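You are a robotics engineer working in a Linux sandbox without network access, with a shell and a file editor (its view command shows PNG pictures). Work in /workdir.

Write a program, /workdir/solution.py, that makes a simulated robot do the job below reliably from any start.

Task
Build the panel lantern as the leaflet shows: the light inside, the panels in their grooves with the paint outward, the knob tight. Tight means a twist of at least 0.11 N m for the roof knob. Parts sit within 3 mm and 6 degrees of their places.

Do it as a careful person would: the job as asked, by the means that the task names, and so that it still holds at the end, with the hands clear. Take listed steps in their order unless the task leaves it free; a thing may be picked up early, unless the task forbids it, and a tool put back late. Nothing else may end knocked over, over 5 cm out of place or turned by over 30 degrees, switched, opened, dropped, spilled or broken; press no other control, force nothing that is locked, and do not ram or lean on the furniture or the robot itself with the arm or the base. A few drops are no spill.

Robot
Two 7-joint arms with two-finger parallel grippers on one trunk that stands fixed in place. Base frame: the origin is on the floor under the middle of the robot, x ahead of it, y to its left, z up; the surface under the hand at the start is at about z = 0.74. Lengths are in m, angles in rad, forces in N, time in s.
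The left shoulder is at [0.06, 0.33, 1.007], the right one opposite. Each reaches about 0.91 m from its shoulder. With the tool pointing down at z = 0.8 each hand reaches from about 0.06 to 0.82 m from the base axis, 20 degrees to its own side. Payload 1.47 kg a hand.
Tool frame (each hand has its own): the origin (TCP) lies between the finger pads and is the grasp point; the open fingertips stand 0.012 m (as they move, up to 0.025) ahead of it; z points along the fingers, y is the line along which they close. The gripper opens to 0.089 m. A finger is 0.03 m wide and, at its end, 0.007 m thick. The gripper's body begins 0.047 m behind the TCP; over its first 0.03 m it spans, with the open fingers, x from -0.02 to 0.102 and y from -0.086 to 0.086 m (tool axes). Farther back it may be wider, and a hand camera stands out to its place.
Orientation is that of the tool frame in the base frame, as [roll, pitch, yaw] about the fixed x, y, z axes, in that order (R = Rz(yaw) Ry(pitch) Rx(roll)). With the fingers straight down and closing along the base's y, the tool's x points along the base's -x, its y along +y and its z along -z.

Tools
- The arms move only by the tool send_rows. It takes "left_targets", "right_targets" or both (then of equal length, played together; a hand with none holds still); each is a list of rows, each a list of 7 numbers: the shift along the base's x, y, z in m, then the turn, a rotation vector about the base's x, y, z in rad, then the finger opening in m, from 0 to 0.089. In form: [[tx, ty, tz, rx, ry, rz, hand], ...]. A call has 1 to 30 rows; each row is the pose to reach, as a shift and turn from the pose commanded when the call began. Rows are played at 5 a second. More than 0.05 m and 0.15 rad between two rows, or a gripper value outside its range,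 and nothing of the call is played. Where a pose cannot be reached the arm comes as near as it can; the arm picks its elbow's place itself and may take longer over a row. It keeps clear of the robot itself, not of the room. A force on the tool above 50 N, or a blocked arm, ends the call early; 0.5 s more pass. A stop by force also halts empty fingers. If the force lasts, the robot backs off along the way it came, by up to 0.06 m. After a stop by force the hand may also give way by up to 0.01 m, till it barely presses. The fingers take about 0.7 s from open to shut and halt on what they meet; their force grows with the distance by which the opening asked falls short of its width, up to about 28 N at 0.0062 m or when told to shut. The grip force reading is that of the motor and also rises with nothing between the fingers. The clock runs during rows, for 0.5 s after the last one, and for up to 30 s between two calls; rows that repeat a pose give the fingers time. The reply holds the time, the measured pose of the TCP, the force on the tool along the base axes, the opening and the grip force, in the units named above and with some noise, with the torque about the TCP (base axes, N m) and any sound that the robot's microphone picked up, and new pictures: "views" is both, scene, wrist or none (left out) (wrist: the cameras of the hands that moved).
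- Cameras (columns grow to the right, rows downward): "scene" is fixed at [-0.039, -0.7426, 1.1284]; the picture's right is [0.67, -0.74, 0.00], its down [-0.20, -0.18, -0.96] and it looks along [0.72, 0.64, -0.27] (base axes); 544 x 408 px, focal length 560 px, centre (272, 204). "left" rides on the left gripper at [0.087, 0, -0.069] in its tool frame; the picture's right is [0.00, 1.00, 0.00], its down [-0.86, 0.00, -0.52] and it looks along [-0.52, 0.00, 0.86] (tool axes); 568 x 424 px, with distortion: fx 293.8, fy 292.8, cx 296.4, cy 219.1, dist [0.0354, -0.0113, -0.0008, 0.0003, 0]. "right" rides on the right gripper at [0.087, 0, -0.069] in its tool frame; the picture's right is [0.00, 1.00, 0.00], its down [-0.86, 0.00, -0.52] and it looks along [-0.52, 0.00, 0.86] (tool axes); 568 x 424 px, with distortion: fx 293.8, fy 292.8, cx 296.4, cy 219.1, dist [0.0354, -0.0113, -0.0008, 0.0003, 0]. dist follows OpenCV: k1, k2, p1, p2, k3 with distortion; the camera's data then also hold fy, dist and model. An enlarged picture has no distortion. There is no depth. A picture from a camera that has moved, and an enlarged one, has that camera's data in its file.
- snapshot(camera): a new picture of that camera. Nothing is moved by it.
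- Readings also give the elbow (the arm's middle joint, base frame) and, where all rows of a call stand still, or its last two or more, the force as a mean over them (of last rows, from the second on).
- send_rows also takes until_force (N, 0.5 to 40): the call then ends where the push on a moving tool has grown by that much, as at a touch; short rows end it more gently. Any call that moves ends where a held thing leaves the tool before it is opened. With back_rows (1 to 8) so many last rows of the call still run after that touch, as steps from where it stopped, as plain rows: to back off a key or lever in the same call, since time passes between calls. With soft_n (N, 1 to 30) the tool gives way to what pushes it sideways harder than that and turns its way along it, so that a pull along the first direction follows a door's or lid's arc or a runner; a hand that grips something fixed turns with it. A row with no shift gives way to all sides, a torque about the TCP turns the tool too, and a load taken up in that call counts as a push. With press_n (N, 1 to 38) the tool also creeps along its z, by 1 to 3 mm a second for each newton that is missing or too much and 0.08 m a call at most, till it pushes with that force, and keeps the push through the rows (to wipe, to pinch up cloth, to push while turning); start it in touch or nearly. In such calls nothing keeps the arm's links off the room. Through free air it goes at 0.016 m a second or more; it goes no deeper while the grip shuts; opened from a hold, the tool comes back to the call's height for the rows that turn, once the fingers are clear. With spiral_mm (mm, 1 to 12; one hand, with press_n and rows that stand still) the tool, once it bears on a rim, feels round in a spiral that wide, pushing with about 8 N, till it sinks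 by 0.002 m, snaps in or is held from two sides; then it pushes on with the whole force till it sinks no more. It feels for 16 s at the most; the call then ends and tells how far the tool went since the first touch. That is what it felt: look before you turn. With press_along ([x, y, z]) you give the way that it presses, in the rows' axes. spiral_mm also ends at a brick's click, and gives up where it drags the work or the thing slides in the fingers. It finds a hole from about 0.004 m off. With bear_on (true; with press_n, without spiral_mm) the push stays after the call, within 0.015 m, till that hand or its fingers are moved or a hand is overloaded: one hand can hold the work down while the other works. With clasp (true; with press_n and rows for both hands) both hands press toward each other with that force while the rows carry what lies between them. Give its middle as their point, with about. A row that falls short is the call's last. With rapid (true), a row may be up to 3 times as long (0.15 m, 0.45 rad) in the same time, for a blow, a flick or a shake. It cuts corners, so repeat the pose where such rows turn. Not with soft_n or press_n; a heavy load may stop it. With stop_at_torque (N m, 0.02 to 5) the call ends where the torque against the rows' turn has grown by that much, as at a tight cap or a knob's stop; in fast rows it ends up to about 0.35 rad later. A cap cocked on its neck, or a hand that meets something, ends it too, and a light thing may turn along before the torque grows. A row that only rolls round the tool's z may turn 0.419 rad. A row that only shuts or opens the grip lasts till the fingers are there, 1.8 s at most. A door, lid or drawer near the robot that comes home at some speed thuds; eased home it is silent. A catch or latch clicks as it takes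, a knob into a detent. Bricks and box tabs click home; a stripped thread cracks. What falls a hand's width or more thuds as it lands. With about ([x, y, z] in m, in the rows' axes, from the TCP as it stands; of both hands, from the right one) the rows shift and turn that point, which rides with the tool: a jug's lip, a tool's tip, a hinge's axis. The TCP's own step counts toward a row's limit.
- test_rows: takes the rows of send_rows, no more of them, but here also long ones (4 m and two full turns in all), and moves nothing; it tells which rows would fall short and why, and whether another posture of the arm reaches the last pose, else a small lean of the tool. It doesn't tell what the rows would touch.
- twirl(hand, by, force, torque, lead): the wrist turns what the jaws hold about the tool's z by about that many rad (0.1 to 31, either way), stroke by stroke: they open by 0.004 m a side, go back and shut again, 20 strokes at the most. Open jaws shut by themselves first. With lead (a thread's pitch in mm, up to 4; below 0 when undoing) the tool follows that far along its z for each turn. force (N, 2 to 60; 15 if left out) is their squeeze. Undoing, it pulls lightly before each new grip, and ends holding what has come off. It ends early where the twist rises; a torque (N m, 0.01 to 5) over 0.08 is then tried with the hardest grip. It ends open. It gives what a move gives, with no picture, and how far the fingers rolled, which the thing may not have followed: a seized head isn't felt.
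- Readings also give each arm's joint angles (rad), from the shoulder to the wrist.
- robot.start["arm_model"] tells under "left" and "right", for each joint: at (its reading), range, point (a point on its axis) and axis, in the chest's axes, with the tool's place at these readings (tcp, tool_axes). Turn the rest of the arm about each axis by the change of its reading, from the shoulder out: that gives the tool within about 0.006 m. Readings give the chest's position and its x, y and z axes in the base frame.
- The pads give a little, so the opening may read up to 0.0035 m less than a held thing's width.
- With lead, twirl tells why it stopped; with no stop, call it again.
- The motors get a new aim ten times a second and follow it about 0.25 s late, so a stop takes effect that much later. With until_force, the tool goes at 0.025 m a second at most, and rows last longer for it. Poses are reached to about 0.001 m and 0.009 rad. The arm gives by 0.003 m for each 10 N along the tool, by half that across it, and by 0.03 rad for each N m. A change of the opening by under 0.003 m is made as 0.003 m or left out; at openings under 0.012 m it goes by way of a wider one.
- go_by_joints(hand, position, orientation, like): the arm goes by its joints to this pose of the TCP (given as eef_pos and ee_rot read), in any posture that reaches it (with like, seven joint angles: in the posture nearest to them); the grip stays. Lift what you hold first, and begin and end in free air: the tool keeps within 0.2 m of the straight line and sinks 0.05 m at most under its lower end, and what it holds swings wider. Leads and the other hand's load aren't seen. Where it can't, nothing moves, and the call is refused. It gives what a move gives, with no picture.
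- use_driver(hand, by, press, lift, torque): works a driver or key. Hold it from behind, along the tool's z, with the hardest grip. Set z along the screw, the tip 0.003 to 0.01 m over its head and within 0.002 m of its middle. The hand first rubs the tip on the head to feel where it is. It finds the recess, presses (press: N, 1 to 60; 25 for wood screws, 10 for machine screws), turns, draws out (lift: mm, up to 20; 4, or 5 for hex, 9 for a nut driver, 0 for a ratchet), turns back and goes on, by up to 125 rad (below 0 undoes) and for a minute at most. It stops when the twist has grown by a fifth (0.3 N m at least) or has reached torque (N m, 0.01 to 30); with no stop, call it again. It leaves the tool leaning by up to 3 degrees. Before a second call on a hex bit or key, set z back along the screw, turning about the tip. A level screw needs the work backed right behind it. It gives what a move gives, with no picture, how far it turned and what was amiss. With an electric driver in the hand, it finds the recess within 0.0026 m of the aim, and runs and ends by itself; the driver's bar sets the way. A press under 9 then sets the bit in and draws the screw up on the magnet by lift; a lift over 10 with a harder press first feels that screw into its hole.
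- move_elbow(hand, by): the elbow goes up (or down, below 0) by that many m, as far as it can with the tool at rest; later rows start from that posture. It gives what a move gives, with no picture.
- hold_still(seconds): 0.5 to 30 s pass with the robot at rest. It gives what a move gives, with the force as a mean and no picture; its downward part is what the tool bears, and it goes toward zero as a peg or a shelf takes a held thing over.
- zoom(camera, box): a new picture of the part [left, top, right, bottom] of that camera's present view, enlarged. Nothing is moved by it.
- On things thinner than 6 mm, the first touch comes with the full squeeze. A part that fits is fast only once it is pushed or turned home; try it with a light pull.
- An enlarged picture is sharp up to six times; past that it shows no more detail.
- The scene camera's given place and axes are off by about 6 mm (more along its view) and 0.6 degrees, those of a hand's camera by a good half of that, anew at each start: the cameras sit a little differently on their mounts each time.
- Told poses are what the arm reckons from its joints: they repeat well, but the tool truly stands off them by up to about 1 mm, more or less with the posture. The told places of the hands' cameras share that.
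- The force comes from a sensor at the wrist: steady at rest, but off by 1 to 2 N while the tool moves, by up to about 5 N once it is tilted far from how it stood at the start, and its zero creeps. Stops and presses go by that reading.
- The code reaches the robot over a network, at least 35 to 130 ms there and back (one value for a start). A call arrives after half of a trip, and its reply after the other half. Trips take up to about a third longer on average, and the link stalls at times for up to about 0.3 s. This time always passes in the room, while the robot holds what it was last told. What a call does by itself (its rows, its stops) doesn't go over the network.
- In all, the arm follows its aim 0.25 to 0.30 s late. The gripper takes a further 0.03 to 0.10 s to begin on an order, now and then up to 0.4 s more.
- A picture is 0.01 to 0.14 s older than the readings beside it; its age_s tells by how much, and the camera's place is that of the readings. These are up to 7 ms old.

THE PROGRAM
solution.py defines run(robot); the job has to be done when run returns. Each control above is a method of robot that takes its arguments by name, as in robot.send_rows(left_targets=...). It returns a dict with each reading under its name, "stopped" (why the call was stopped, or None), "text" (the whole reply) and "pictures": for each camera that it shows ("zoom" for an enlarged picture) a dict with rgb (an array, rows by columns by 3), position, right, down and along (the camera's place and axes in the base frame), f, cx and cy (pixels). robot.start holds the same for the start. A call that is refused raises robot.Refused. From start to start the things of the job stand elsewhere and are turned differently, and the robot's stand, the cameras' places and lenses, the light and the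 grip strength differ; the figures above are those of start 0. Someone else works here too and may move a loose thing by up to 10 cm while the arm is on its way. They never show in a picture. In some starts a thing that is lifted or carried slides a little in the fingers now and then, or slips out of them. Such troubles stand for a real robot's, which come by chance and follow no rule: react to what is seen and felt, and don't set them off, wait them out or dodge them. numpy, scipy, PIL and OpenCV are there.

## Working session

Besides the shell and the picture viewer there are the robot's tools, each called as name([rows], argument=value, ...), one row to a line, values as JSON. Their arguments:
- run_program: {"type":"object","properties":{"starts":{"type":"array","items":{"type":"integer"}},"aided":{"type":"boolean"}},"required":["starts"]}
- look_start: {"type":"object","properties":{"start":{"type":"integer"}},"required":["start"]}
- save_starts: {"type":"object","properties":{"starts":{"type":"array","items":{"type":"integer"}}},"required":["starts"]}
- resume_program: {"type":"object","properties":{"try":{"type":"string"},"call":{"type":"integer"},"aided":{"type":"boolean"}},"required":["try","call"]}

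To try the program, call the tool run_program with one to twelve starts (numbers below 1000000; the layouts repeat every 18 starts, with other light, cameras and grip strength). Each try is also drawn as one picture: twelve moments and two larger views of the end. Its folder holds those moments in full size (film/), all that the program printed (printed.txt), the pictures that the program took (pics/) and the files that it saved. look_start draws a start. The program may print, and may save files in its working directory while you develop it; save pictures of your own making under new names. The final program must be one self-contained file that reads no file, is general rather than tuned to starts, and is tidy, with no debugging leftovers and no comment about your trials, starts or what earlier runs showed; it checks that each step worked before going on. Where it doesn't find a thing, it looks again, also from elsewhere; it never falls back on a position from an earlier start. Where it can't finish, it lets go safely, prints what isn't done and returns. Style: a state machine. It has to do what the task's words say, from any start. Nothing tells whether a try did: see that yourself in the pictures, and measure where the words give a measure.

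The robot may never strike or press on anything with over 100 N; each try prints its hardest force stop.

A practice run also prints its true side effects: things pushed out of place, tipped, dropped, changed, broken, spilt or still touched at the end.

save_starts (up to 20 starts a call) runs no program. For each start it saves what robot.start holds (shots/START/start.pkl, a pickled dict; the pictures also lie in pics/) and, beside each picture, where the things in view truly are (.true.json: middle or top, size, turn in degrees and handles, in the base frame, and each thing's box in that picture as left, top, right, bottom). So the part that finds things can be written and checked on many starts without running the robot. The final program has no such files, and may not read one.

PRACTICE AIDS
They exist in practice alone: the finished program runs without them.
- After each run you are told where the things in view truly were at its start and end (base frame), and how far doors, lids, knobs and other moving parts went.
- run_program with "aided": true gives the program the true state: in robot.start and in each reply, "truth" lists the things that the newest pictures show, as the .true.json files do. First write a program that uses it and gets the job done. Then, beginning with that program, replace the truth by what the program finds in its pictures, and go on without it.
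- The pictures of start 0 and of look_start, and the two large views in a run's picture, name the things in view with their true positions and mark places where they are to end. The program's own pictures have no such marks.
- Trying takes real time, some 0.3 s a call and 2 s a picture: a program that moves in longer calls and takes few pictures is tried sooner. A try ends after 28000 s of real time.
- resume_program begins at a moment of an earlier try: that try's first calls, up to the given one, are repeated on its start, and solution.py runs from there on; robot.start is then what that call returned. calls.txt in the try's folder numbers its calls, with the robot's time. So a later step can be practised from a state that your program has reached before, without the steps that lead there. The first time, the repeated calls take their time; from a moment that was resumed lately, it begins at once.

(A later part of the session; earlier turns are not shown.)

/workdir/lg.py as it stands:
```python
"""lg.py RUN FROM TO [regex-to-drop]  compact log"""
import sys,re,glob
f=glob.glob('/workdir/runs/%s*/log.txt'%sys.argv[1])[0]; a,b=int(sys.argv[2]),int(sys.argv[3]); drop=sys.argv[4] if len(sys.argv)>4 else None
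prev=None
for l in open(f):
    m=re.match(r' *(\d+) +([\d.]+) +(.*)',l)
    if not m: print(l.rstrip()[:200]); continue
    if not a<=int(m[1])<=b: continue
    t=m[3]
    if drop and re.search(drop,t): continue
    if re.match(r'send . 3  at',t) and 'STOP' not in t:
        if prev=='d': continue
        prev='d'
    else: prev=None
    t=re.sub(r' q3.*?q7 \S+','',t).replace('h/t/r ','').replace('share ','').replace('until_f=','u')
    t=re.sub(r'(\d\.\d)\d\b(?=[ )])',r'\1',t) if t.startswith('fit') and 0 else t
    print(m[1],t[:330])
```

```bash
cd /workdir; python3 lg.py 027_start8 453 463 | cut -c1-420; for s in 0 2 4 5 6 7 9 10 11; do echo == $s; grep -A12 "SCREW the" runs/027_start$s/log.txt | grep -v "twir" | sed 's/  */ /g' | cut -c1-200 | head -7; done
```

```text
453 send r 8 u3 at 606.3 -14.4 921.4 21.2 0.0 -0.0 F [ 0.1 -0.1  1.2] Tz -0.01 gap 27.6 
454 send r 6 u4 at 606.5 -14.4 921.4 21.2 -0.1 -0.0 F [0.4 0.  0.7] Tz -0.01 gap 27.6 STOP row 3 (right hand): the force on the tool changed by as muc
454 RESULT knob try 0 SCREW off x 0.22..0.39 y 0.20..0.37 left 8.5
454 SCREW the knob right knob try 0
455 twir r 0 by=31 lead=1.25 torque=0.07 at 605.1 -14.7 919.2 -139.3 -0.1 0.7 F [ 0.4  0.  -0.6] Tz 0.0 gap 41.2 
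455 fingers rolled: 18.5 ; strokes: 7
456 twir r 0 by=31 lead=1.25 torque=0.07 at 603.5 -13.5 919.2 -139.3 0.8 0.0 F [ 0.6 -0.2 -0.3] Tz 0.0 gap 41.6 
456 fingers rolled: 15.708 ; strokes: 6
457 twir r 0 by=31 lead=1.25 torque=0.07 at 603.9 -14.2 918.8 16.4 -0.4 -0.7 F [ 0.1 -0.1 -0.3] Tz -0.01 gap 41.6 STOP t the wrist rose to the torque asked for
457 fingers rolled: 3.194 ; strokes: 4 ; stopped: the twist at the wrist rose to the torque asked for
458 twir r 0 by=1 lead=1.25 torque=0.15 at 604.3 -15.0 919.2 2.9 -0.4 -0.7 F [ 0.4 -0.2 -0.4] Tz 0.0 gap 41.6 STOP t the wrist rose to the torque asked for
458 fingers rolled: 0.035 ; strokes: 2 ; stopped: the twist at the wrist rose to the torque asked for
459 fit roof [459] 0.34 n 97 d (-1.15 -0.39 0.26 | 0.00 0.00 -3.50) at 605.8 -15.8 852.2  T 0.2 1.8 -0.2 y-7 t0
459 TROUBLE the knob is not tight in its place
459 RECOVER the knob 
459 SURVEY the knob 
460 send r 11  at 509.3 -250.0 1110.7 0.2 30.0 0.1 F [ 0.9 -1.1 -0.7] Tz 0.08 gap 41.6 
462 send l 11  at 510.0 129.9 1109.4 -0.3 30.4 -0.1 F [ 0.2 -0.2  0.9] Tz 0.01 gap 18.0 
463 fit base [461] 0.35 n 369 d (-3.30 0.18 0.19 | 0.00 0.00 -0.08) at 603.6 -16.1 740.2  T 1.4 2.1 -0.2 y-11 t0
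463 fit base [463] 0.33 n 255 d (0.11 -1.34 -0.30 | 0.00 0.00 -3.47) at 607.3 -16.3 739.7  T -2.3 2.3 0.3 y-7 t0
463 fit panel block [461] 0.66 n 125 d (1.05 -3.14 0.31 | 0.00 0.00 0.32) at 634.9 155.9 740.3  T -3.9 0.1 -0.3 y1 t0
463 fit panel block [463] 1.00 n 115 d (-1.65 -0.51 0.12 | 0.00 0.00 -0.13) at 631.3 154.9 740.1  T -0.3 1.1 -0.1 y1 t0
463 fit post block [461] 1.00 n 66 d (0.60 -0.59 -0.06 | 0.00 0.00 0.23) at 708.2 -251.9 739.9  T -1.2 1.9 0.1 y0 t0
463 fit post block [463] 0.75 n 57 d (0.28 -1.52 0.11 | 0.00 0.00 -0.26) at 707.9 -252.8 740.1  T -0.9 2.8 -0.1 y1 t0
463 SURVEY the knob 
== 0
598 1055.1 SCREW the knob left knob try 0
599 1116.6 fingers rolled: 18.326 ; strokes: 7
600 1177.3 fingers rolled: 15.533 ; strokes: 6
601 1211.2 fingers rolled: 3.595 ; strokes: 4 ; stopped: the twist at the wrist rose to the torque asked for
602 1223.3 fingers rolled: 0.017 ; strokes: 2 ; stopped: the twist at the wrist rose to the torque asked for
603 1223.3 fit roof [603] share 0.75 n 115 d (-0.75 0.82 -2.01 | 0.00 0.00 -7.74) at 585.2 -25.1 850.1 T -0.2 -0.9 1.9 y-0 t0
603 1223.3 fit knob [603] share 0.97 n 63 d (-0.09 0.09 0.61 | -0.01 -0.01 -0.00) at 585.2 -25.0 878.7 T -0.2 -1.0 1.8 y0 t0
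== 2
465 712.2 SCREW the knob right knob try 0
466 775.2 fingers rolled: 18.85 ; strokes: 7
467 836.0 fingers rolled: 15.533 ; strokes: 6
468 868.7 fingers rolled: 3.002 ; strokes: 4 ; stopped: the twist at the wrist rose to the torque asked for
469 880.9 fingers rolled: 0.035 ; strokes: 2 ; stopped: the twist at the wrist rose to the torque asked for
470 880.9 fit roof [470] share 0.91 n 100 d (0.15 0.54 0.17 | -0.00 0.00 -5.35) at 591.8 -36.5 852.3 T 0.2 0.5 -0.3 y0 t0
470 880.9 fit knob [470] share 0.96 n 57 d (-0.15 0.35 0.98 | -0.02 -0.01 -0.00) at 591.5 -36.2 881.2 T 0.5 0.2 -0.7 y0 t0
== 4
515 787.1 SCREW the knob left knob try 0
516 851.0 fingers rolled: 18.675 ; strokes: 7
517 912.5 fingers rolled: 15.708 ; strokes: 6
518 945.5 fingers rolled: 3.176 ; strokes: 4 ; stopped: the twist at the wrist rose to the torque asked for
519 957.6 fingers rolled: 0.017 ; strokes: 2 ; stopped: the twist at the wrist rose to the torque asked for
520 957.6 fit roof [520] share 0.88 n 95 d (1.50 0.88 0.73 | -0.00 0.00 -2.41) at 605.2 -16.5 852.1 T 0.8 0.5 -0.1 y-0 t0
520 957.6 fit knob [520] share 0.93 n 61 d (-0.18 -0.00 0.83 | 0.00 -0.01 -0.00) at 605.0 -16.6 880.9 T 1.0 0.6 -0.4 y0 t0
== 5
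330 541.6 SCREW the knob right knob try 0
331 602.6 fingers rolled: 18.675 ; strokes: 7
332 662.4 fingers rolled: 15.708 ; strokes: 6
333 695.1 fingers rolled: 3.211 ; strokes: 4 ; stopped: the twist at the wrist rose to the torque asked for
334 706.9 fingers rolled: 0.035 ; strokes: 2 ; stopped: the twist at the wrist rose to the torque asked for
335 706.9 fit roof [335] share 0.83 n 102 d (-0.27 1.46 0.55 | 0.00 0.00 -6.09) at 595.1 -19.9 852.2 T -0.1 0.9 -0.2 y1 t0
335 706.9 fit knob [335] share 0.87 n 63 d (-0.12 0.16 0.89 | -0.01 -0.01 0.00) at 594.9 -19.8 881.1 T 0.1 0.8 -0.6 y-0 t0
== 6
502 760.9 SCREW the knob right knob try 0
503 822.9 fingers rolled: 18.5 ; strokes: 7
504 883.0 fingers rolled: 15.708 ; strokes: 6
505 916.1 fingers rolled: 3.194 ; strokes: 4 ; stopped: the twist at the wrist rose to the torque asked for
506 928.1 fingers rolled: 0.035 ; strokes: 2 ; stopped: the twist at the wrist rose to the torque asked for
507 928.1 fit roof [507] share 0.84 n 94 d (0.21 -1.35 0.36 | 0.00 -0.00 -7.25) at 589.2 -22.6 852.2 T -0.2 -0.4 -0.2 y1 t0
507 928.1 fit knob [507] share 0.93 n 61 d (-0.19 0.01 0.73 | -0.00 -0.01 0.00) at 589.1 -22.6 880.9 T -0.1 -0.4 -0.4 y-0 t0
== 7
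419 655.6 SCREW the knob right knob try 0
420 718.8 fingers rolled: 18.675 ; strokes: 7
421 777.8 fingers rolled: 15.533 ; strokes: 6
422 810.5 fingers rolled: 3.194 ; strokes: 4 ; stopped: the twist at the wrist rose to the torque asked for
423 822.2 fingers rolled: 0.035 ; strokes: 2 ; stopped: the twist at the wrist rose to the torque asked for
424 822.2 fit roof [424] share 0.89 n 98 d (-0.98 -0.03 -0.08 | -0.00 -0.00 -4.25) at 619.6 0.5 852.1 T -0.6 0.5 -0.1 y1 t0
424 822.2 fit knob [424] share 0.95 n 60 d (-0.01 0.36 1.09 | -0.02 0.00 0.00) at 619.5 0.8 881.2 T -0.5 0.2 -0.7 y0 t0
== 9
525 959.4 SCREW the knob right knob try 0
526 1021.5 fingers rolled: 18.326 ; strokes: 7
527 1082.5 fingers rolled: 15.708 ; strokes: 6
528 1116.0 fingers rolled: 3.613 ; strokes: 4 ; stopped: the twist at the wrist rose to the torque asked for
529 1128.0 fingers rolled: 0.035 ; strokes: 2 ; stopped: the twist at the wrist rose to the torque asked for
530 1128.0 fit roof [530] share 0.82 n 102 d (1.89 -1.69 0.29 | -0.00 -0.00 -6.48) at 533.9 -10.1 852.2 T 1.1 0.1 -0.2 y0 t0
530 1128.0 fit knob [530] share 0.90 n 61 d (-0.15 -0.08 1.09 | 0.01 -0.01 -0.00) at 533.7 -10.2 881.3 T 1.3 0.2 -0.8 y-0 t0
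== 10
361 579.0 SCREW the knob right knob try 0
362 641.8 fingers rolled: 18.85 ; strokes: 7
363 702.3 fingers rolled: 15.533 ; strokes: 6
364 735.5 fingers rolled: 3.194 ; strokes: 4 ; stopped: the twist at the wrist rose to the torque asked for
365 747.4 fingers rolled: 0.017 ; strokes: 2 ; stopped: the twist at the wrist rose to the torque asked for
366 747.4 fit roof [366] share 0.84 n 92 d (-0.44 1.72 -0.05 | 0.00 0.00 -8.58) at 596.9 1.1 851.9 T 0.1 -0.1 0.1 y0 t0
366 747.4 fit knob [366] share 0.93 n 58 d (-0.02 0.25 1.17 | -0.02 -0.00 -0.00) at 596.7 1.2 881.1 T 0.3 -0.2 -0.6 y0 t0
== 11
335 527.5 SCREW the knob right knob try 0
336 588.7 fingers rolled: 18.675 ; strokes: 7
337 648.3 fingers rolled: 15.708 ; strokes: 6
338 679.9 fingers rolled: 3.211 ; strokes: 4 ; stopped: the twist at the wrist rose to the torque asked for
339 691.4 fingers rolled: 0.035 ; strokes: 2 ; stopped: the twist at the wrist rose to the torque asked for
340 691.4 fit roof [340] share 0.85 n 117 d (1.49 -1.38 -0.03 | 0.00 -0.00 -5.72) at 551.7 3.5 852.1 T -0.7 0.5 -0.1 y-0 t0
340 691.4 fit knob [340] share 0.95 n 58 d (-0.09 0.10 0.64 | -0.01 -0.00 0.00) at 551.6 3.6 880.7 T -0.6 0.4 -0.2 y0 t0
```

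```bash
cd /workdir; grep -n "TROUBLE\|HUNT\|NUDGE" runs/027_start3/log.txt | cut -c1-100; python3 lg.py 027_start3 25 62 "fit (panel|post|leaf|roof)" | cut -c1-200
```

```text
55: 28   50.3 HUNT the light 
64: 33   64.9 TROUBLE the light is not where it was
90: 37   71.0 HUNT the light 
108: 49   98.4 TROUBLE the left hand lost what it held
123: 53  104.2 HUNT the light 
659:316  635.8 HUNT the light 
25 send l 20  at 567.6 8.1 957.7 -79.9 30.2 0.1 F [ 0.1  0.3 -0.2] Tz 0.0 gap 88.8 
26 fit base [20, 22, 24, 26] 0.97 n 635 d (0.03 -0.03 0.00 | 0.00 0.00 0.04) at 573.4 -25.6 740.0 mount (-2.62 2.06 -4.64 | 0.13 0.11 0.02) T 0.6 0.6 0.0 y0 t0
27 send l 8  at 566.3 -35.9 898.1 -124.9 10.1 -0.3 F [0.  0.  0.2] Tz 0.01 gap 88.8 
28 fit base [20, 22, 24, 26, 28] 0.97 n 774 d (0.04 0.02 0.00 | 0.00 0.00 0.04) at 573.4 -25.6 740.0 mount (-2.48 1.85 -4.57 | 0.09 0.08 -0.02) T 0.6 0.6 0.0 y0 t0
28 fit base [3] 0.91 n 158 d (-0.54 -0.55 -0.67 | 0.00 0.00 0.01) at 572.8 -26.0 739.3  T 1.2 1.0 0.7 y0 t0
28 fit base [6] 1.00 n 178 d (-2.25 1.28 0.06 | 0.00 0.00 0.59) at 571.4 -23.9 740.1  T 2.6 -1.1 -0.1 y-0 t0
28 fit light [3] 0.90 n 60 d (1.38 0.96 0.00 | 0.00 0.00 0.00) at 722.4 277.0 740.0  T 0.6 0.0 -0.5 y0 t0
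28 fit light [3] 0.90 n 60 d (1.38 0.96 0.00 | 0.00 0.00 0.00) at 722.4 277.0 740.0  T 0.6 0.0 -0.5 y0 t0
28 fit knob [6] 0.80 n 61 d (0.29 -0.71 0.00 | 0.00 0.00 0.00) at 730.3 -321.7 740.0  T -1.3 -2.3 -0.5 y0 t0
28 fit knob [6] 0.79 n 61 d (0.33 -0.72 0.00 | 0.00 0.00 0.00) at 730.3 -321.7 740.0  T -1.3 -2.3 -0.5 y0 t0
28 HUNT the light 
28 ARRANGE the light 
28 CHOOSE the light 
29 send l 18  at 677.2 281.0 901.2 -4.9 24.9 -0.1 F [0.  0.  0.4] Tz -0.01 gap 88.8 
30 fit light [30] 0.85 n 48 d (-0.06 -0.55 0.00 | 0.00 0.00 0.00) at 722.3 276.4 740.0  T 0.7 0.6 -0.5 y0 t0
30 PICK the light left light try 0
31 send l 6  at 722.4 276.0 903.3 -0.3 -0.0 -0.1 F [ 0.1  0.  -0.1] Tz 0.0 gap 62.0 
32 send l 20 u6 at 723.0 275.9 812.5 -0.3 0.1 -0.2 F [0.2 0.2 0.2] Tz 0.0 gap 62.0 
33 fit light [33] 0.27 n 66 d (3.25 2.99 0.00 | 0.00 0.00 0.00) at 725.6 279.4 740.0  T -100.6 -18.4 -0.5 y0 t0
33 TROUBLE the light is not where it was
33 RECOVER the light left light try 0
33 SURVEY the light 
34 send l 15  at 509.4 129.7 1110.0 -0.2 30.0 -0.1 F [-0.2  0.1 -0.4] Tz -0.01 gap 62.0 
36 send r 8  at 509.1 -249.3 1110.0 -0.2 29.9 -0.1 F [ 1.6 -1.  -0.1] Tz 0.06 gap 88.8 
37 fit base [35] 0.91 n 158 d (-0.20 -0.59 -0.68 | 0.00 0.00 0.05) at 573.1 -26.1 739.3  T 0.9 1.1 0.7 y0 t0
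37 fit base [37] 1.00 n 178 d (-1.98 1.06 0.05 | 0.00 0.00 0.57) at 571.6 -24.2 740.0  T 2.4 -0.8 -0.0 y-0 t0
37 fit light [35] 0.00 n 60 d (0.00 0.00 0.00 | 0.00 0.00 0.00) at 722.3 276.4 740.0  T -97.3 -15.4 -0.5 y0 t0
37 fit light [37] 0.00 n 0 d (0.00 0.00 0.00 | 0.00 0.00 0.00) at 722.3 276.4 740.0  T -97.3 -15.4 -0.5 y0 t0
37 fit knob [35] 0.00 n 0 d (0.00 0.00 0.00 | 0.00 0.00 0.00) at 730.3 -321.7 740.0  T -1.3 -2.3 -0.5 y0 t0
37 fit knob [37] 0.82 n 61 d (0.10 -0.32 0.00 | 0.00 0.00 0.00) at 730.4 -322.0 740.0  T -1.4 -2.0 -0.5 y0 t0
37 fit light [35] 0.75 n 60 d (0.03 -0.16 0.00 | 0.00 0.00 0.00) at 625.0 260.8 740.0  T -0.0 0.2 -0.5 y0 t0
37 fit light [35] 0.75 n 60 d (0.03 -0.15 0.00 | 0.00 0.00 0.00) at 625.0 260.8 740.0  T -0.0 0.2 -0.5 y0 t0
37 fit light [35] 0.64 n 22 d (1.50 1.39 0.00 | 0.00 0.00 0.00) at 785.5 -214.6 740.0  T -160.5 475.6 -0.5 y0 t0
37 fit light [35] 0.64 n 22 d (1.49 1.39 0.00 | 0.00 0.00 0.00) at 785.5 -214.6 740.0  T -160.5 475.6 -0.5 y0 t0
37 fit light [37] 0.62 n 26 d (3.05 0.04 0.00 | 0.00 0.00 0.00) at 787.1 -216.0 740.0  T -162.1 477.0 -0.5 y0 t0
37 fit light [37] 1.00 n 17 d (9.45 -0.07 0.00 | 0.00 0.00 0.00) at 793.5 -216.1 740.0  T -168.5 477.1 -0.5 y0 t0
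37 fit light [35] 0.64 n 14 d (1.51 -0.02 0.00 | 0.00 0.00 0.00) at 776.5 171.0 740.0  T -151.5 90.0 -0.5 y0 t0
37 fit light [37] 0.68 n 19 d (0.04 1.26 0.00 | 0.00 0.00 0.00) at 775.0 172.3 740.0  T -150.0 88.7 -0.5 y0 t0
37 fit light [37] 0.68 n 19 d (0.04 1.26 0.00 | 0.00 0.00 0.00) at 775.0 172.3 740.0  T -150.0 88.7 -0.5 y0 t0
37 HUNT the light 
37 ARRANGE the light 
37 CHOOSE the light 
38 send r 8  at 379.9 -419.5 1079.8 -0.1 30.0 -0.0 F [ 1.7 -1.  -0.2] Tz 0.07 gap 88.8 
39 send l 8  at 582.7 247.2 907.6 17.5 24.9 -0.2 F [ 0.2  0.1 -0.2] Tz 0.0 gap 62.0 
40 fit light [40] 0.85 n 48 d (0.22 -0.82 0.00 | 0.00 0.00 0.00) at 625.3 260.0 740.0  T -0.3 1.0 -0.5 y0 t0
40 PICK the light left light try 0
41 send l 5  at 625.3 259.8 903.3 29.7 0.0 0.0 F [-0.1  0.2  0.1] Tz 0.0 gap 62.0 
42 send l 20 u6 at 625.2 259.9 811.4 29.7 0.1 0.0 F [-0.1  0.2 -0.1] Tz 0.0 gap 62.0 
43 fit light [43] 1.00 n 61 d (-0.15 0.59 0.00 | 0.00 0.00 0.00) at 625.1 260.6 740.0  T -0.1 0.4 -0.5 y0 t0
44 send l 8 u6 at 625.3 260.3 771.5 29.7 0.1 -0.1 F [ 0.   0.3 -0.1] Tz 0.0 gap 62.0 
45 send l 1  at 625.4 260.5 771.4 29.7 0.1 -0.1 F [0.  0.4 0. ] Tz 0.0 gap 37.2 
46 send l 4  at 625.5 260.1 793.9 29.7 0.1 0.0 F [ 0.1  0.  -0.4] Tz 0.0 gap 37.2 
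46 ALIGN the light left light try 0
47 send l 16  at 573.3 -25.8 914.6 -39.0 -0.1 -0.2 F [ 0.1 -0.1 -0.4] Tz 0.01 gap 37.2 
48 fit light [48] 0.97 n 39 d (0.71 0.57 1.00 | 0.02 0.02 0.00) at 574.0 -26.3 884.3  T -1.0 0.3 -0.8 y-0 t0
48 fit base [48] 1.00 n 106 d (0.30 0.04 0.17 | 0.00 0.00 0.00) at 573.7 -25.6 740.2  T 0.3 0.6 -0.2 y0 t0
49 send l 25 u4 at 573.8 -24.9 801.8 -39.5 -0.1 -0.2 F [0.  0.  1.3] Tz 0.01 gap 9.2 STOP row 25 (left hand): the held thing left the tool; the comma
49 TROUBLE the left hand lost what it held
49 RECOVER the light left light try 0
49 SURVEY the light 
50 send l 13  at 509.8 130.4 1109.8 -0.1 30.0 -0.0 F [ 0.   0.1 -0.2] Tz -0.01 gap 9.2 
52 send r 8  at 509.8 -249.1 1109.4 -0.2 30.0 -0.1 F [ 1.2 -1.3 -0.3] Tz 0.08 gap 88.8 
53 fit base [51] 0.92 n 158 d (-0.82 -0.56 -0.58 | 0.00 0.00 0.08) at 572.8 -26.0 739.4  T 0.2 1.0 0.6 y0 t0
53 fit base [53] 1.00 n 178 d (-2.78 1.20 0.09 | 0.00 0.00 0.60) at 571.2 -23.9 740.1  T 1.8 -1.1 -0.1 y-0 t0
53 fit knob [51] 0.00 n 0 d (0.00 0.00 0.00 | 0.00 0.00 0.00) at 730.3 -321.7 740.0  T -1.3 -2.3 -0.5 y0 t0
53 fit knob [53] 0.85 n 61 d (-0.23 -0.19 0.00 | 0.00 0.00 0.00) at 730.1 -321.9 740.0  T -1.1 -2.1 -0.5 y0 t0
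53 HUNT the light 
54 send l 11  at 379.8 419.9 1079.3 -0.1 30.0 -0.0 F [ 0.1  0.1 -0.2] Tz 0.0 gap 9.2 
55 send r 9  at 536.1 -48.0 930.6 30.3 25.1 -0.0 F [ 0.6 -0.3  0.4] Tz 0.02 gap 88.8 
57 send r 3  at 501.0 -67.6 934.5 30.2 25.1 -0.0 F [ 0.5 -0.5  0.1] Tz 0.04 gap 88.8 
59 send r 4  at 570.1 -27.3 925.2 30.2 25.0 -0.0 F [ 0.8 -0.3  0.1] Tz 0.03 gap 88.8 
61 send r 3  at 555.8 -82.6 930.4 30.3 25.0 -0.0 F [ 1.  -0.3  0.4] Tz 0.04 gap 88.8 
```

View /workdir/runs/027_start3/film.png

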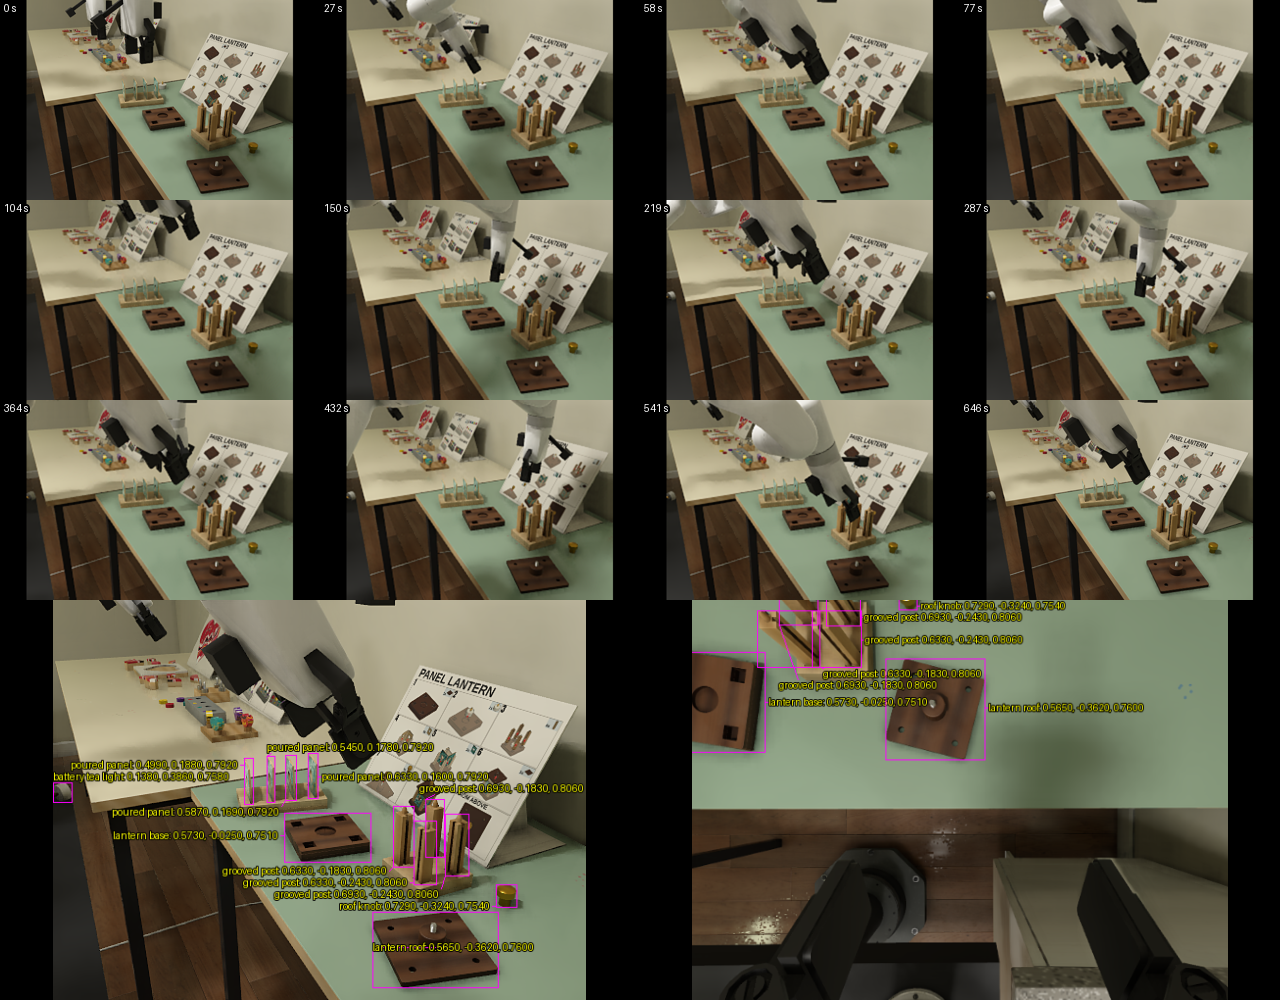

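```bash
cd /workdir; grep -n "TROUBLE\|HUNT\|NUDGE\|RESULT\|PICK\|DRAG" runs/027_start1/log.txt | cut -d: -f2 | sed 's/  */ /g' | cut -c1-90 | tail -52
```

```text
 41 85.6 PICK the light left light try 0
 56 113.8 RESULT light try 0 RELEASE off x -0.08..0.22 y 0.12..0.42 left 0.7
 64 125.7 PICK post 1 right post try 0
 91 164.2 RESULT post try 0 RELEASE off x 0.26..0.29 y 0.17..0.20 left -0.2
 99 172.4 PICK post 2 right post try 0
141 231.9 RESULT post try 1 GAUGE off x 0.17..0.30 y 0.05..0.18 left 12.5
180 276.0 RESULT post try 2 ALIGN off x 0.31..0.34 y 0.20..0.23 left 13.0
202 300.5 RESULT post try 3 ALIGN off x -0.69..-0.66 y 0.06..0.10 left 12.5
223 323.1 RESULT post try 4 ALIGN off x 0.22..0.24 y 0.36..0.38 left 12.8
230 330.4 RESULT post try 4 RELEASE off x 0.01..0.01 y -0.68..-0.67 left -0.1
238 339.9 PICK post 3 right post try 0
259 370.8 RESULT post try 0 RELEASE off x -0.14..-0.05 y -0.24..-0.15 left 0.0
267 378.4 PICK post 4 right post try 0
276 392.9 TROUBLE the right hand lost what it held
280 398.7 HUNT post 4 
314 460.6 HUNT post 4 
314 460.6 PICK post 4 left post try 0
326 511.8 RESULT post try 0 RELEASE off x 0.73..0.78 y -0.77..-0.72 left 0.7
328 514.2 HUNT post 4 
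330 518.3 PICK post 4 left post try 0
348 547.7 RESULT post try 0 RELEASE off x 0.02..0.10 y -0.36..-0.27 left 0.6
356 555.5 PICK panel 1 right panel try 0
378 595.7 RESULT panel try 0 RELEASE off x -0.07..-0.06 y -0.07..0.07 left 0.2
386 607.1 PICK panel 2 left panel try 0
406 639.4 RESULT panel try 0 RELEASE off x 0.10..0.12 y -0.39..-0.17 left -1.2
413 646.3 PICK panel 3 left panel try 0
420 658.5 TROUBLE the left hand did not arrive
424 663.7 HUNT panel 3 
445 695.7 HUNT panel 3 
448 719.8 PICK panel 3 left panel try 0
471 759.2 RESULT panel try 0 RELEASE off x 0.07..0.08 y -0.24..-0.06 left -1.7
475 764.7 NUDGE panel 4 
485 792.9 HUNT panel 4 
506 825.7 HUNT panel 4 
506 825.7 PICK panel 4 left panel try 0
521 872.1 RESULT panel try 0 RELEASE off x -1.13..-1.12 y 6.34..6.49 left 0.6
523 874.5 HUNT panel 4 
553 923.2 HUNT panel 4 
553 923.2 PICK panel 4 left panel try 0
567 963.2 TROUBLE the panel block is not where it was
570 965.9 TROUBLE the panel block is not where it was
579 985.5 RESULT panel try 0 RELEASE off x 0.36..0.36 y -8.72..-8.59 left 0.1
581 987.9 HUNT panel 4 
611 1036.2 HUNT panel 4 
611 1036.2 PICK panel 4 left panel try 0
625 1074.0 TROUBLE the panel block is not where it was
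629 1079.8 TROUBLE the left hand lost what it held
633 1085.2 HUNT panel 4 
657 1123.3 HUNT panel 4 
657 1123.3 DRAG panel 4 
662 1148.7 TROUBLE the right hand did not arrive
663 1152.0 TROUBLE the right hand did not arrive
```

View /workdir/runs/027_start1/film.png

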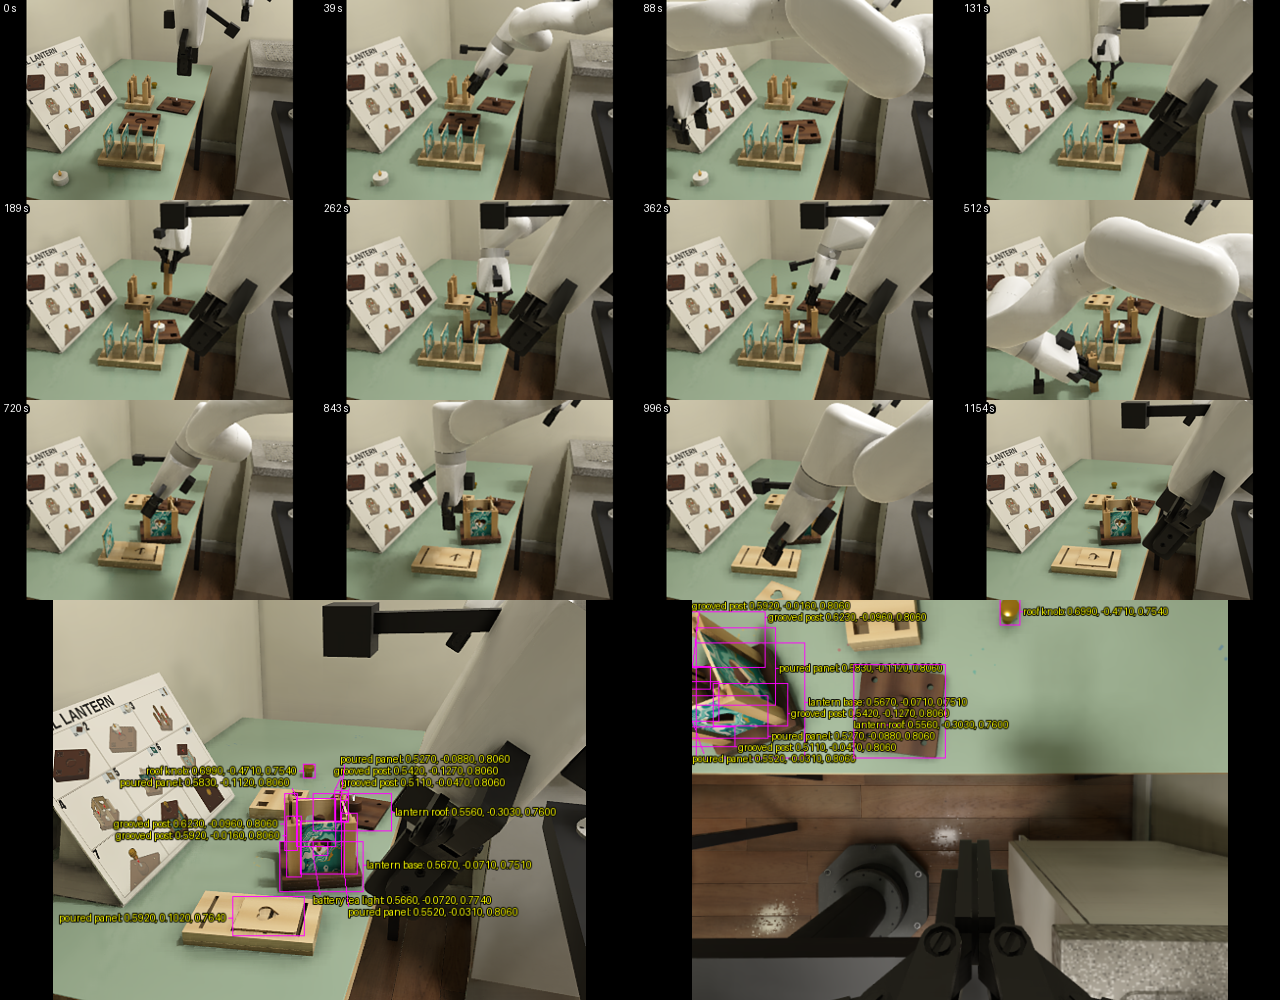

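```bash
cd /workdir; cat src/60_plan.py
```

```text
# ---------------------------------------------------------------- planning

class Move:
    """A part on its way to a seat: a pose in the frame of `host`, or on the table if that is None."""

    def __init__(self, part, arm, grasp, host, seat, entry):
        self.part, self.arm, self.grasp, self.host, self.seat, self.entry = part, arm, grasp, host, seat, entry
        self.tries = 0                      # at the seat
        self.is_first = True                # no trouble has come up yet
        self.gauged = False                 # whether a touch has told how far the part hangs down
        self.goal = None                    # the tool's pose once the part is seated

    @property
    def is_empty(self):
        return self.arm.gap < self.grasp.width - 3.6 * MM

    @property
    def target(self):
        return self.host.pose @ self.seat if self.host else self.seat


class Planner:
    def __init__(self, bench, arms):
        self.bench, self.arms = bench, arms

    def roomy(self, arm, m, body):
        """The pose, drawn toward the shoulder until it is in reach and the body is clear of the leaflet."""
        m, leaflet = arm.drawn_in(m), self.bench.leaflet
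        while leaflet not in self.bench.lost and distance_to(
                carry(m, body[::3]), leaflet.pose, leaflet.shape.solids).min() < 0.012:
            m = shifted(m, 0.006 * arm.inward(m))
        return m

    def way_up(self, arm, m, body):
        """Poses that lead from m up until the body (points in the tool frame) is above all things."""
        rise = self.bench.free_height() - carry(m, body)[:, 2].min()
        if rise <= 0:
            return []
        return [arm.drawn_in(shifted(m, UP * h), 0.003) for h in np.linspace(0, rise, int(rise / 0.03) + 2)[1:]]

    def route(self, arm, goal, body):
        """Two lists of poses from where the hand is to the goal: up and across above all things, then down."""
        up, down = self.way_up(arm, arm.aim, body), self.way_up(arm, goal, body)[::-1] + [goal]
        across = arm.line(([arm.aim] + up)[-1], down[0], 0.035)
        return up + [self.roomy(arm, m, body) for m in across[:-1]] + down[:1], down[1:]

    def vantage(self, arm, point, turn=0.0, tilt=30 * DEG, distance=0.22):
        """A pose above all things from which the camera sees the point."""
        m, body = arm.looking_at(point, arm.bearing(point) + turn, tilt, distance), hand_skin(arm.opening)
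        return self.roomy(arm, shifted(m, UP * max(0, self.bench.free_height() - carry(m, body)[:, 2].min())), body)

    @staticmethod
    def strain(arm, m, rise, may_be_level=False):
        """How awkward it is for the arm to work between a pose and `rise` above it."""
        if is_level(m):
            aside = wrap(tool_angles(m)[0] - arm.bearing(m[:3, 3]))
            fits = may_be_level and m[2, 0] > 0.8 and m[2, 2] < 0.05 and abs(aside) < 75 * DEG
            return 1 + m[2, 2] + 0.3 * aside ** 2 if fits and length(m[:3, 3] - arm.shoulder) < 0.75 else np.inf
        low, high = arm.posture(m), arm.posture(shifted(m, UP * rise))
        spare = min(low.spare, high.spare)
        if spare < 0.004 or abs(low.twist) > arm.MOST_TWIST or low.bend < 0.05:
            return np.inf
        return 0.06 * low.twist ** 2 + 15 * max(0, 0.03 - spare) + 3 * max(0, 0.3 - low.bend)

    def is_clear(self, arm, part, grasp, m, entry, margin):
        """Whether there is room at a tool pose and up from it: for the hand, and beyond `entry` for the part."""
        hand = np.concatenate([hand_skin(grasp.opening), skin(finger_boxes(grasp.width))])
        load = carry(inverse(grasp.tool), part.shape.skin)
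        near = [shifted(m, step * way_back(m)) for step in (0, 0.015, 0.03)]
        return all(self.bench.is_free(carry(tool, hand), part).all()
                   and (tool[2, 3] - m[2, 3] < entry + 0.014 or self.bench.room(carry(tool, load), [part]) > margin)
                   for tool in near + self.way_up(arm, near[-1], np.concatenate([hand, load])))

    def best_move(self, part, choices, host, seats, entry):
        """The easiest way to take the part to a seat, or None; seats(arm, grasp) lists costs and seats."""
        held, options = part.carrier in self.arms, []
        for arm, (index, grasp) in itertools.product([part.carrier] if held else self.arms, enumerate(choices)):
            pick = 0 if held else self.strain(arm, part.pose @ grasp.tool, 0.025) + grasp.cost
            for cost, seat in seats(arm, grasp) if pick < np.inf else ():
                move = Move(part, arm, grasp, host, seat, entry)
                cost += pick + self.strain(arm, move.target @ grasp.tool, entry + 0.012, host is self.bench.panel_block)
                if cost < np.inf:
                    options.append((cost, index, move))
        can_pick = functools.cache(lambda arm, k: held or self.is_clear(
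            arm, part, choices[k], part.pose @ choices[k].tool, 0.016, -1.8 * MM))
        fits_in = (move for _, index, move in sorted(options, key=lambda option: option[0]) if can_pick(move.arm, index))
        return next((move for move in itertools.islice(fits_in, 300) if self.is_clear(
            move.arm, part, move.grasp, move.target @ move.grasp.tool, entry, 2 * MM)), None)

    def move_in(self, part, host, seat):
        """A move that builds the part in."""
        turns = np.arange(0, 2 * np.pi - 0.01, part.shape.period or 30 * DEG)
        seats = [(0, seat @ upright(0, 0, 0, turn)) for turn in turns]
        return self.best_move(part, FOR_BUILDING[part.shape], host, lambda *_: seats, ENTRY[part.shape])

    def grasps_anyhow(self, part):
        """Ways to take a part as it lies, each with as much of it between the pads as there is room for."""
        m, shape, out = part.pose, part.shape, []
        level = upright(0, 0, 0, 0 if shape.period else np.arctan2(m[2, 1], m[2, 0]))
        shifts = np.array([(aside, 0, depth) for depth in range(-12, 15) for aside in (0, 5, -5, 10, -10)]) * MM
        for family, (places, *sizes) in enumerate(FOR_MOVING[shape]):
            width, opening, half = np.array(sizes) * MM
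            tips = np.array([(x * MM, side * (gap / 2 + out), tip_ahead(gap)) for out in (7 * MM, 0)
                             for gap in (width, opening) for x in (-15, 0, 15) for side in (1, -1)]) + shifts[:, None]
            solids = np.concatenate([HAND_BOXES, finger_boxes(opening)])
            for pads, tilt in itertools.product(level @ places, np.arange(-180, 180, 10) * DEG):
                tool = tool_at(pads, width, tilt, 0)
                if (m @ tool)[2, 2] > -0.55:
                    continue
                free = self.bench.is_free(carry(m @ tool, tips.reshape(-1, 3)), part).reshape(len(shifts), -1).all(1)
                free &= distance_to(tips[:, :12].reshape(-1, 3), inverse(tool), shape.solids).reshape(-1, 12).min(1) > MM
                axis = carry(inverse(tool) @ pads, np.linspace(-half, half, 25)[:, None] * UP) - shifts[:, None]
                behind_tips = tip_ahead(width) - axis[..., 2]
                held = ((np.abs(axis[..., 0]) < 14 * MM) & (behind_tips > 0) & (behind_tips < 0.03)).mean(1)
                merit = free * held * (1 + 30 * np.minimum(shifts[:, 2], half / 2) - 10 * np.abs(shifts[:, 0]))
                best = merit.argmax()
                tool = tool @ pose(shifts[best])
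                if merit[best] > 0.15 and distance_to(shape.skin, tool, solids).min() > 0.5 * MM:
                    cost = 0.2 * family + 2 * (1 + (m @ tool)[2, 2]) + (m @ tool)[2, 1] ** 2 + 1.2 * (1.3 - merit[best])
                    out.append(Grasp(tool, pads, width, opening, 2 * half * held[best], freedom(2, 1.5, 2, 1, 3, 1), cost))
        return out

    def free_spots(self, part, arm, keep_off):
        """Costs and places of a few spots on the table, near the part and with room round them."""
        bench, radius = self.bench, max(part.shape.radius, part.shape.height / 2)
        places = grid(np.arange(0.42, 0.72, 0.02), np.arange(-0.56, 0.34, 0.02), TABLE_Z).reshape(-1, 3)
        rooms = np.minimum(bench.gaps(places + 0.01 * UP, [part], 0.2),
                           np.linalg.norm((places[:, None] - keep_off)[..., :2], axis=2).min(1, initial=1)) - radius
        spots = []
        for place, room in zip(places, rooms):
            edge = bench.inside_table(place[None]) - radius
            if room > 0.01 and edge > 0.005 and length((place - arm.shoulder)[:2]) < 0.63:
                cramped = max(0, 0.06 - room) + max(0, 0.04 - edge)
                spots.append((2 * length((place - part.middle)[:2]) + 10 * cramped, place))
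        chosen = []
        for cost, place in sorted(spots, key=lambda spot: spot[0]):
            if len(chosen) < 3 and all(length(place - other) > 0.05 for _, other in chosen):
                chosen.append((cost, place))
        return chosen

    def move_aside(self, part, grasp=None, keep_off=np.zeros((0, 3)), slots=True):
        """A move that leaves the part upright where it is easy to take, or else lying so that it can be stood up."""
        shape, choices = part.shape, [grasp] if grasp else self.grasps_anyhow(part)
        spots = {arm: self.free_spots(part, arm, keep_off) for arm in self.arms}

        def in_slots(arm, _):
            places = [(self.bench.panel_block.pose @ m)[:3, 3] for m in PANEL_SLOTS]
            return [(4 * length(place - arm.shoulder), m @ upright(0, 0, 0, turn))
                    for m, place in zip(PANEL_SLOTS, places) for turn in (0, np.pi) if length(place - part.place) > 0.02]

        def standing(arm, _):
            return [(cost, upright(*place, yaw)) for cost, place in spots[arm] for yaw in np.arange(12) * 30 * DEG]

        def leaning(arm, grasp):
            rolls = (35, -35) if grasp.width < 0.01 else [0]
            for tilt, roll in itertools.product((0, 25, -25, 55, -55), rolls):
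                m = tool_pose((0, 0, 0), 0, tilt * DEG, roll * DEG) @ inverse(grasp.tool)
                lowest = min(carry(m, shape.skin)[:, 2].min(),
                             carry(m @ grasp.tool, hand_skin(grasp.width))[:, 2].min() - 0.5 * MM)
                m = shifted(m, carry(m, shape.middle) * (-1, -1, 0) - lowest * UP)
                for (cost, place), turn in itertools.product(spots[arm], np.arange(-120, 121, 40) * DEG):
                    if lean_of(m) < RIGHTS_ITSELF[shape]:
                        cost += 2 * lean_of(m)
                    else:
                        cost += 4 + 3 * abs(lean_of(m) - QUARTER) + abs(wrap(np.arctan2(m[1, 2], m[0, 2]) + turn))
                    yield cost, upright(*place, arm.bearing(place) + turn) @ m

        if shape is PANEL:
            move = slots and self.best_move(part, choices, self.bench.panel_block, in_slots, 14 * MM)
        else:
            move = self.best_move(part, choices, None, standing, 4 * MM)
        return move or self.best_move(part, choices, None, leaning, 4 * MM)

    def nudge(self, part):
        """An arm, a pose of its shut fingers on top of a part, and a level shift that drags the part into the open."""
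        bench, points, options = self.bench, part.points[::2], []
        before = bench.gaps(points + 3 * MM * UP, [part])
        for angle, far in itertools.product(np.arange(16) * 22.5 * DEG, (0.03, 0.06, 0.09, 0.13)):
            way = far * np.array([np.cos(angle), np.sin(angle), 0])
            flat = (points + way) * (1, 1, 0) + (TABLE_Z + 0.01) * UP
            rub = max((np.minimum(before, 0.002) - bench.gaps(points + 3 * MM * UP + share * way, [part])).max()
                      for share in np.arange(0.01, far + MM, 0.01) / far)
            if bench.inside_table(flat[::5]) > 0.005 and rub < 4 * MM:
                remote = min(length((part.middle + way - arm.shoulder)[:2]) for arm in self.arms)
                options.append((far - 8 * bench.room(flat, [part], 0.035) + 50 * rub + 3 * max(0, remote - 0.62), way))
        fingers, low = hand_skin(0.0), part.points[part.points[:, 2] < part.points[:, 2].min() + 2 * MM].mean(0)
        spots = [part.middle + share * (low - part.middle) for share in (0.6, 0.0, -0.5)]
        for (_, way), spot in itertools.product(sorted(options, key=lambda option: option[0])[:6], spots):
            for arm, tilt, turn in itertools.product(sorted(self.arms, key=lambda arm: length(spot - arm.shoulder)),
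                                                     (0, 25 * DEG), np.array([0, 45, -45, 90]) * DEG):
                m = tool_pose(spot + 0.1 * UP, arm.bearing(spot) + turn, tilt)
                m = shifted(m, -tip_ahead(0) * m[:3, 2] * (1, 1, 0))
                while distance_to(carry(m, fingers), part.pose, part.shape.solids).min() > MM and m[2, 3] > TABLE_Z:
                    m = shifted(m, -2 * MM * UP)
                tools = [shifted(m, share * way) for share in np.linspace(0, 1, 6)] + self.way_up(arm, m, fingers)
                if (all(self.strain(arm, tool, 0.02) < np.inf for tool in tools[:6])
                        and all(bench.is_free(carry(tool, fingers), part).all() for tool in tools)):
                    return arm, m, way
        raise Trouble(f'there is no way to take the {part.shape.name}')

    def base_spare(self, m):
        """The reach left over for building on a base at this pose."""
        panel_arm = min(self.arms, key=lambda arm: length(self.bench.panel_block.place - arm.shoulder))
        top = m[2, 3] + 0.215
        spares = [arm.posture(tool_pose((*m[:2, 3], top - 0.02), 0)).spare for arm in self.arms]
        return min(spares + [panel_arm.posture(tool_pose((*(m @ seat)[:2, 3], top), 0)).spare for seat in PANEL_SEATS])

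    def base_path(self):
        """The shortest way to slide the base to where both arms can build on it, as places 1 cm apart."""
        bench, step = self.bench, 0.005
        base, small = bench.base, [bench.light, bench.knob]
        movable = [t for t in bench.all if t is base or t.carrier is base or t in small]
        outline = carry(base.pose, skin(boxes((-64, 64, -64, 64, 10, 10)), 10 * MM))
        corners = carry(base.pose, np.array([(*c, 0) for c in rectangle(64, 64)]) * MM)
        queue, done = [(0.0, [(0, 0)])], set()
        while queue:
            cost, path = heapq.heappop(queue)
            if path[-1] in done or cost > 0.4:
                continue
            done.add(path[-1])
            by = np.array([*path[-1], 0]) * step
            room = bench.room(outline + by, movable)
            if len(path) > 1 and (room < 0.002 or bench.inside_table(corners + by) < 0.003):
                continue
            if room > 0.012 and self.base_spare(shifted(base.pose, by)) > 0.016:
                return [base.place + np.array([*cell, 0]) * step for cell in path]
            for i, j in itertools.product((-1, 0, 1), repeat=2):
                further = step * np.hypot(i, j) * (1 + 150 * max(0, 0.014 - room))
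                heapq.heappush(queue, (cost + further, path + [(path[-1][0] + i, path[-1][1] + j)]))
        raise Trouble('there is no room to bring the base within reach')
```

```bash
cd /workdir; python3 lg.py 027_start1 471 664 "fit (leaf|roof|knob|post block|post |light)|send . [34]  at" | grep -v "fit panel \[[0-9]*, [0-9]*, [0-9]*, " | cut -c1-165 | awk 'NR<=125'
```

```text
(no output)
```

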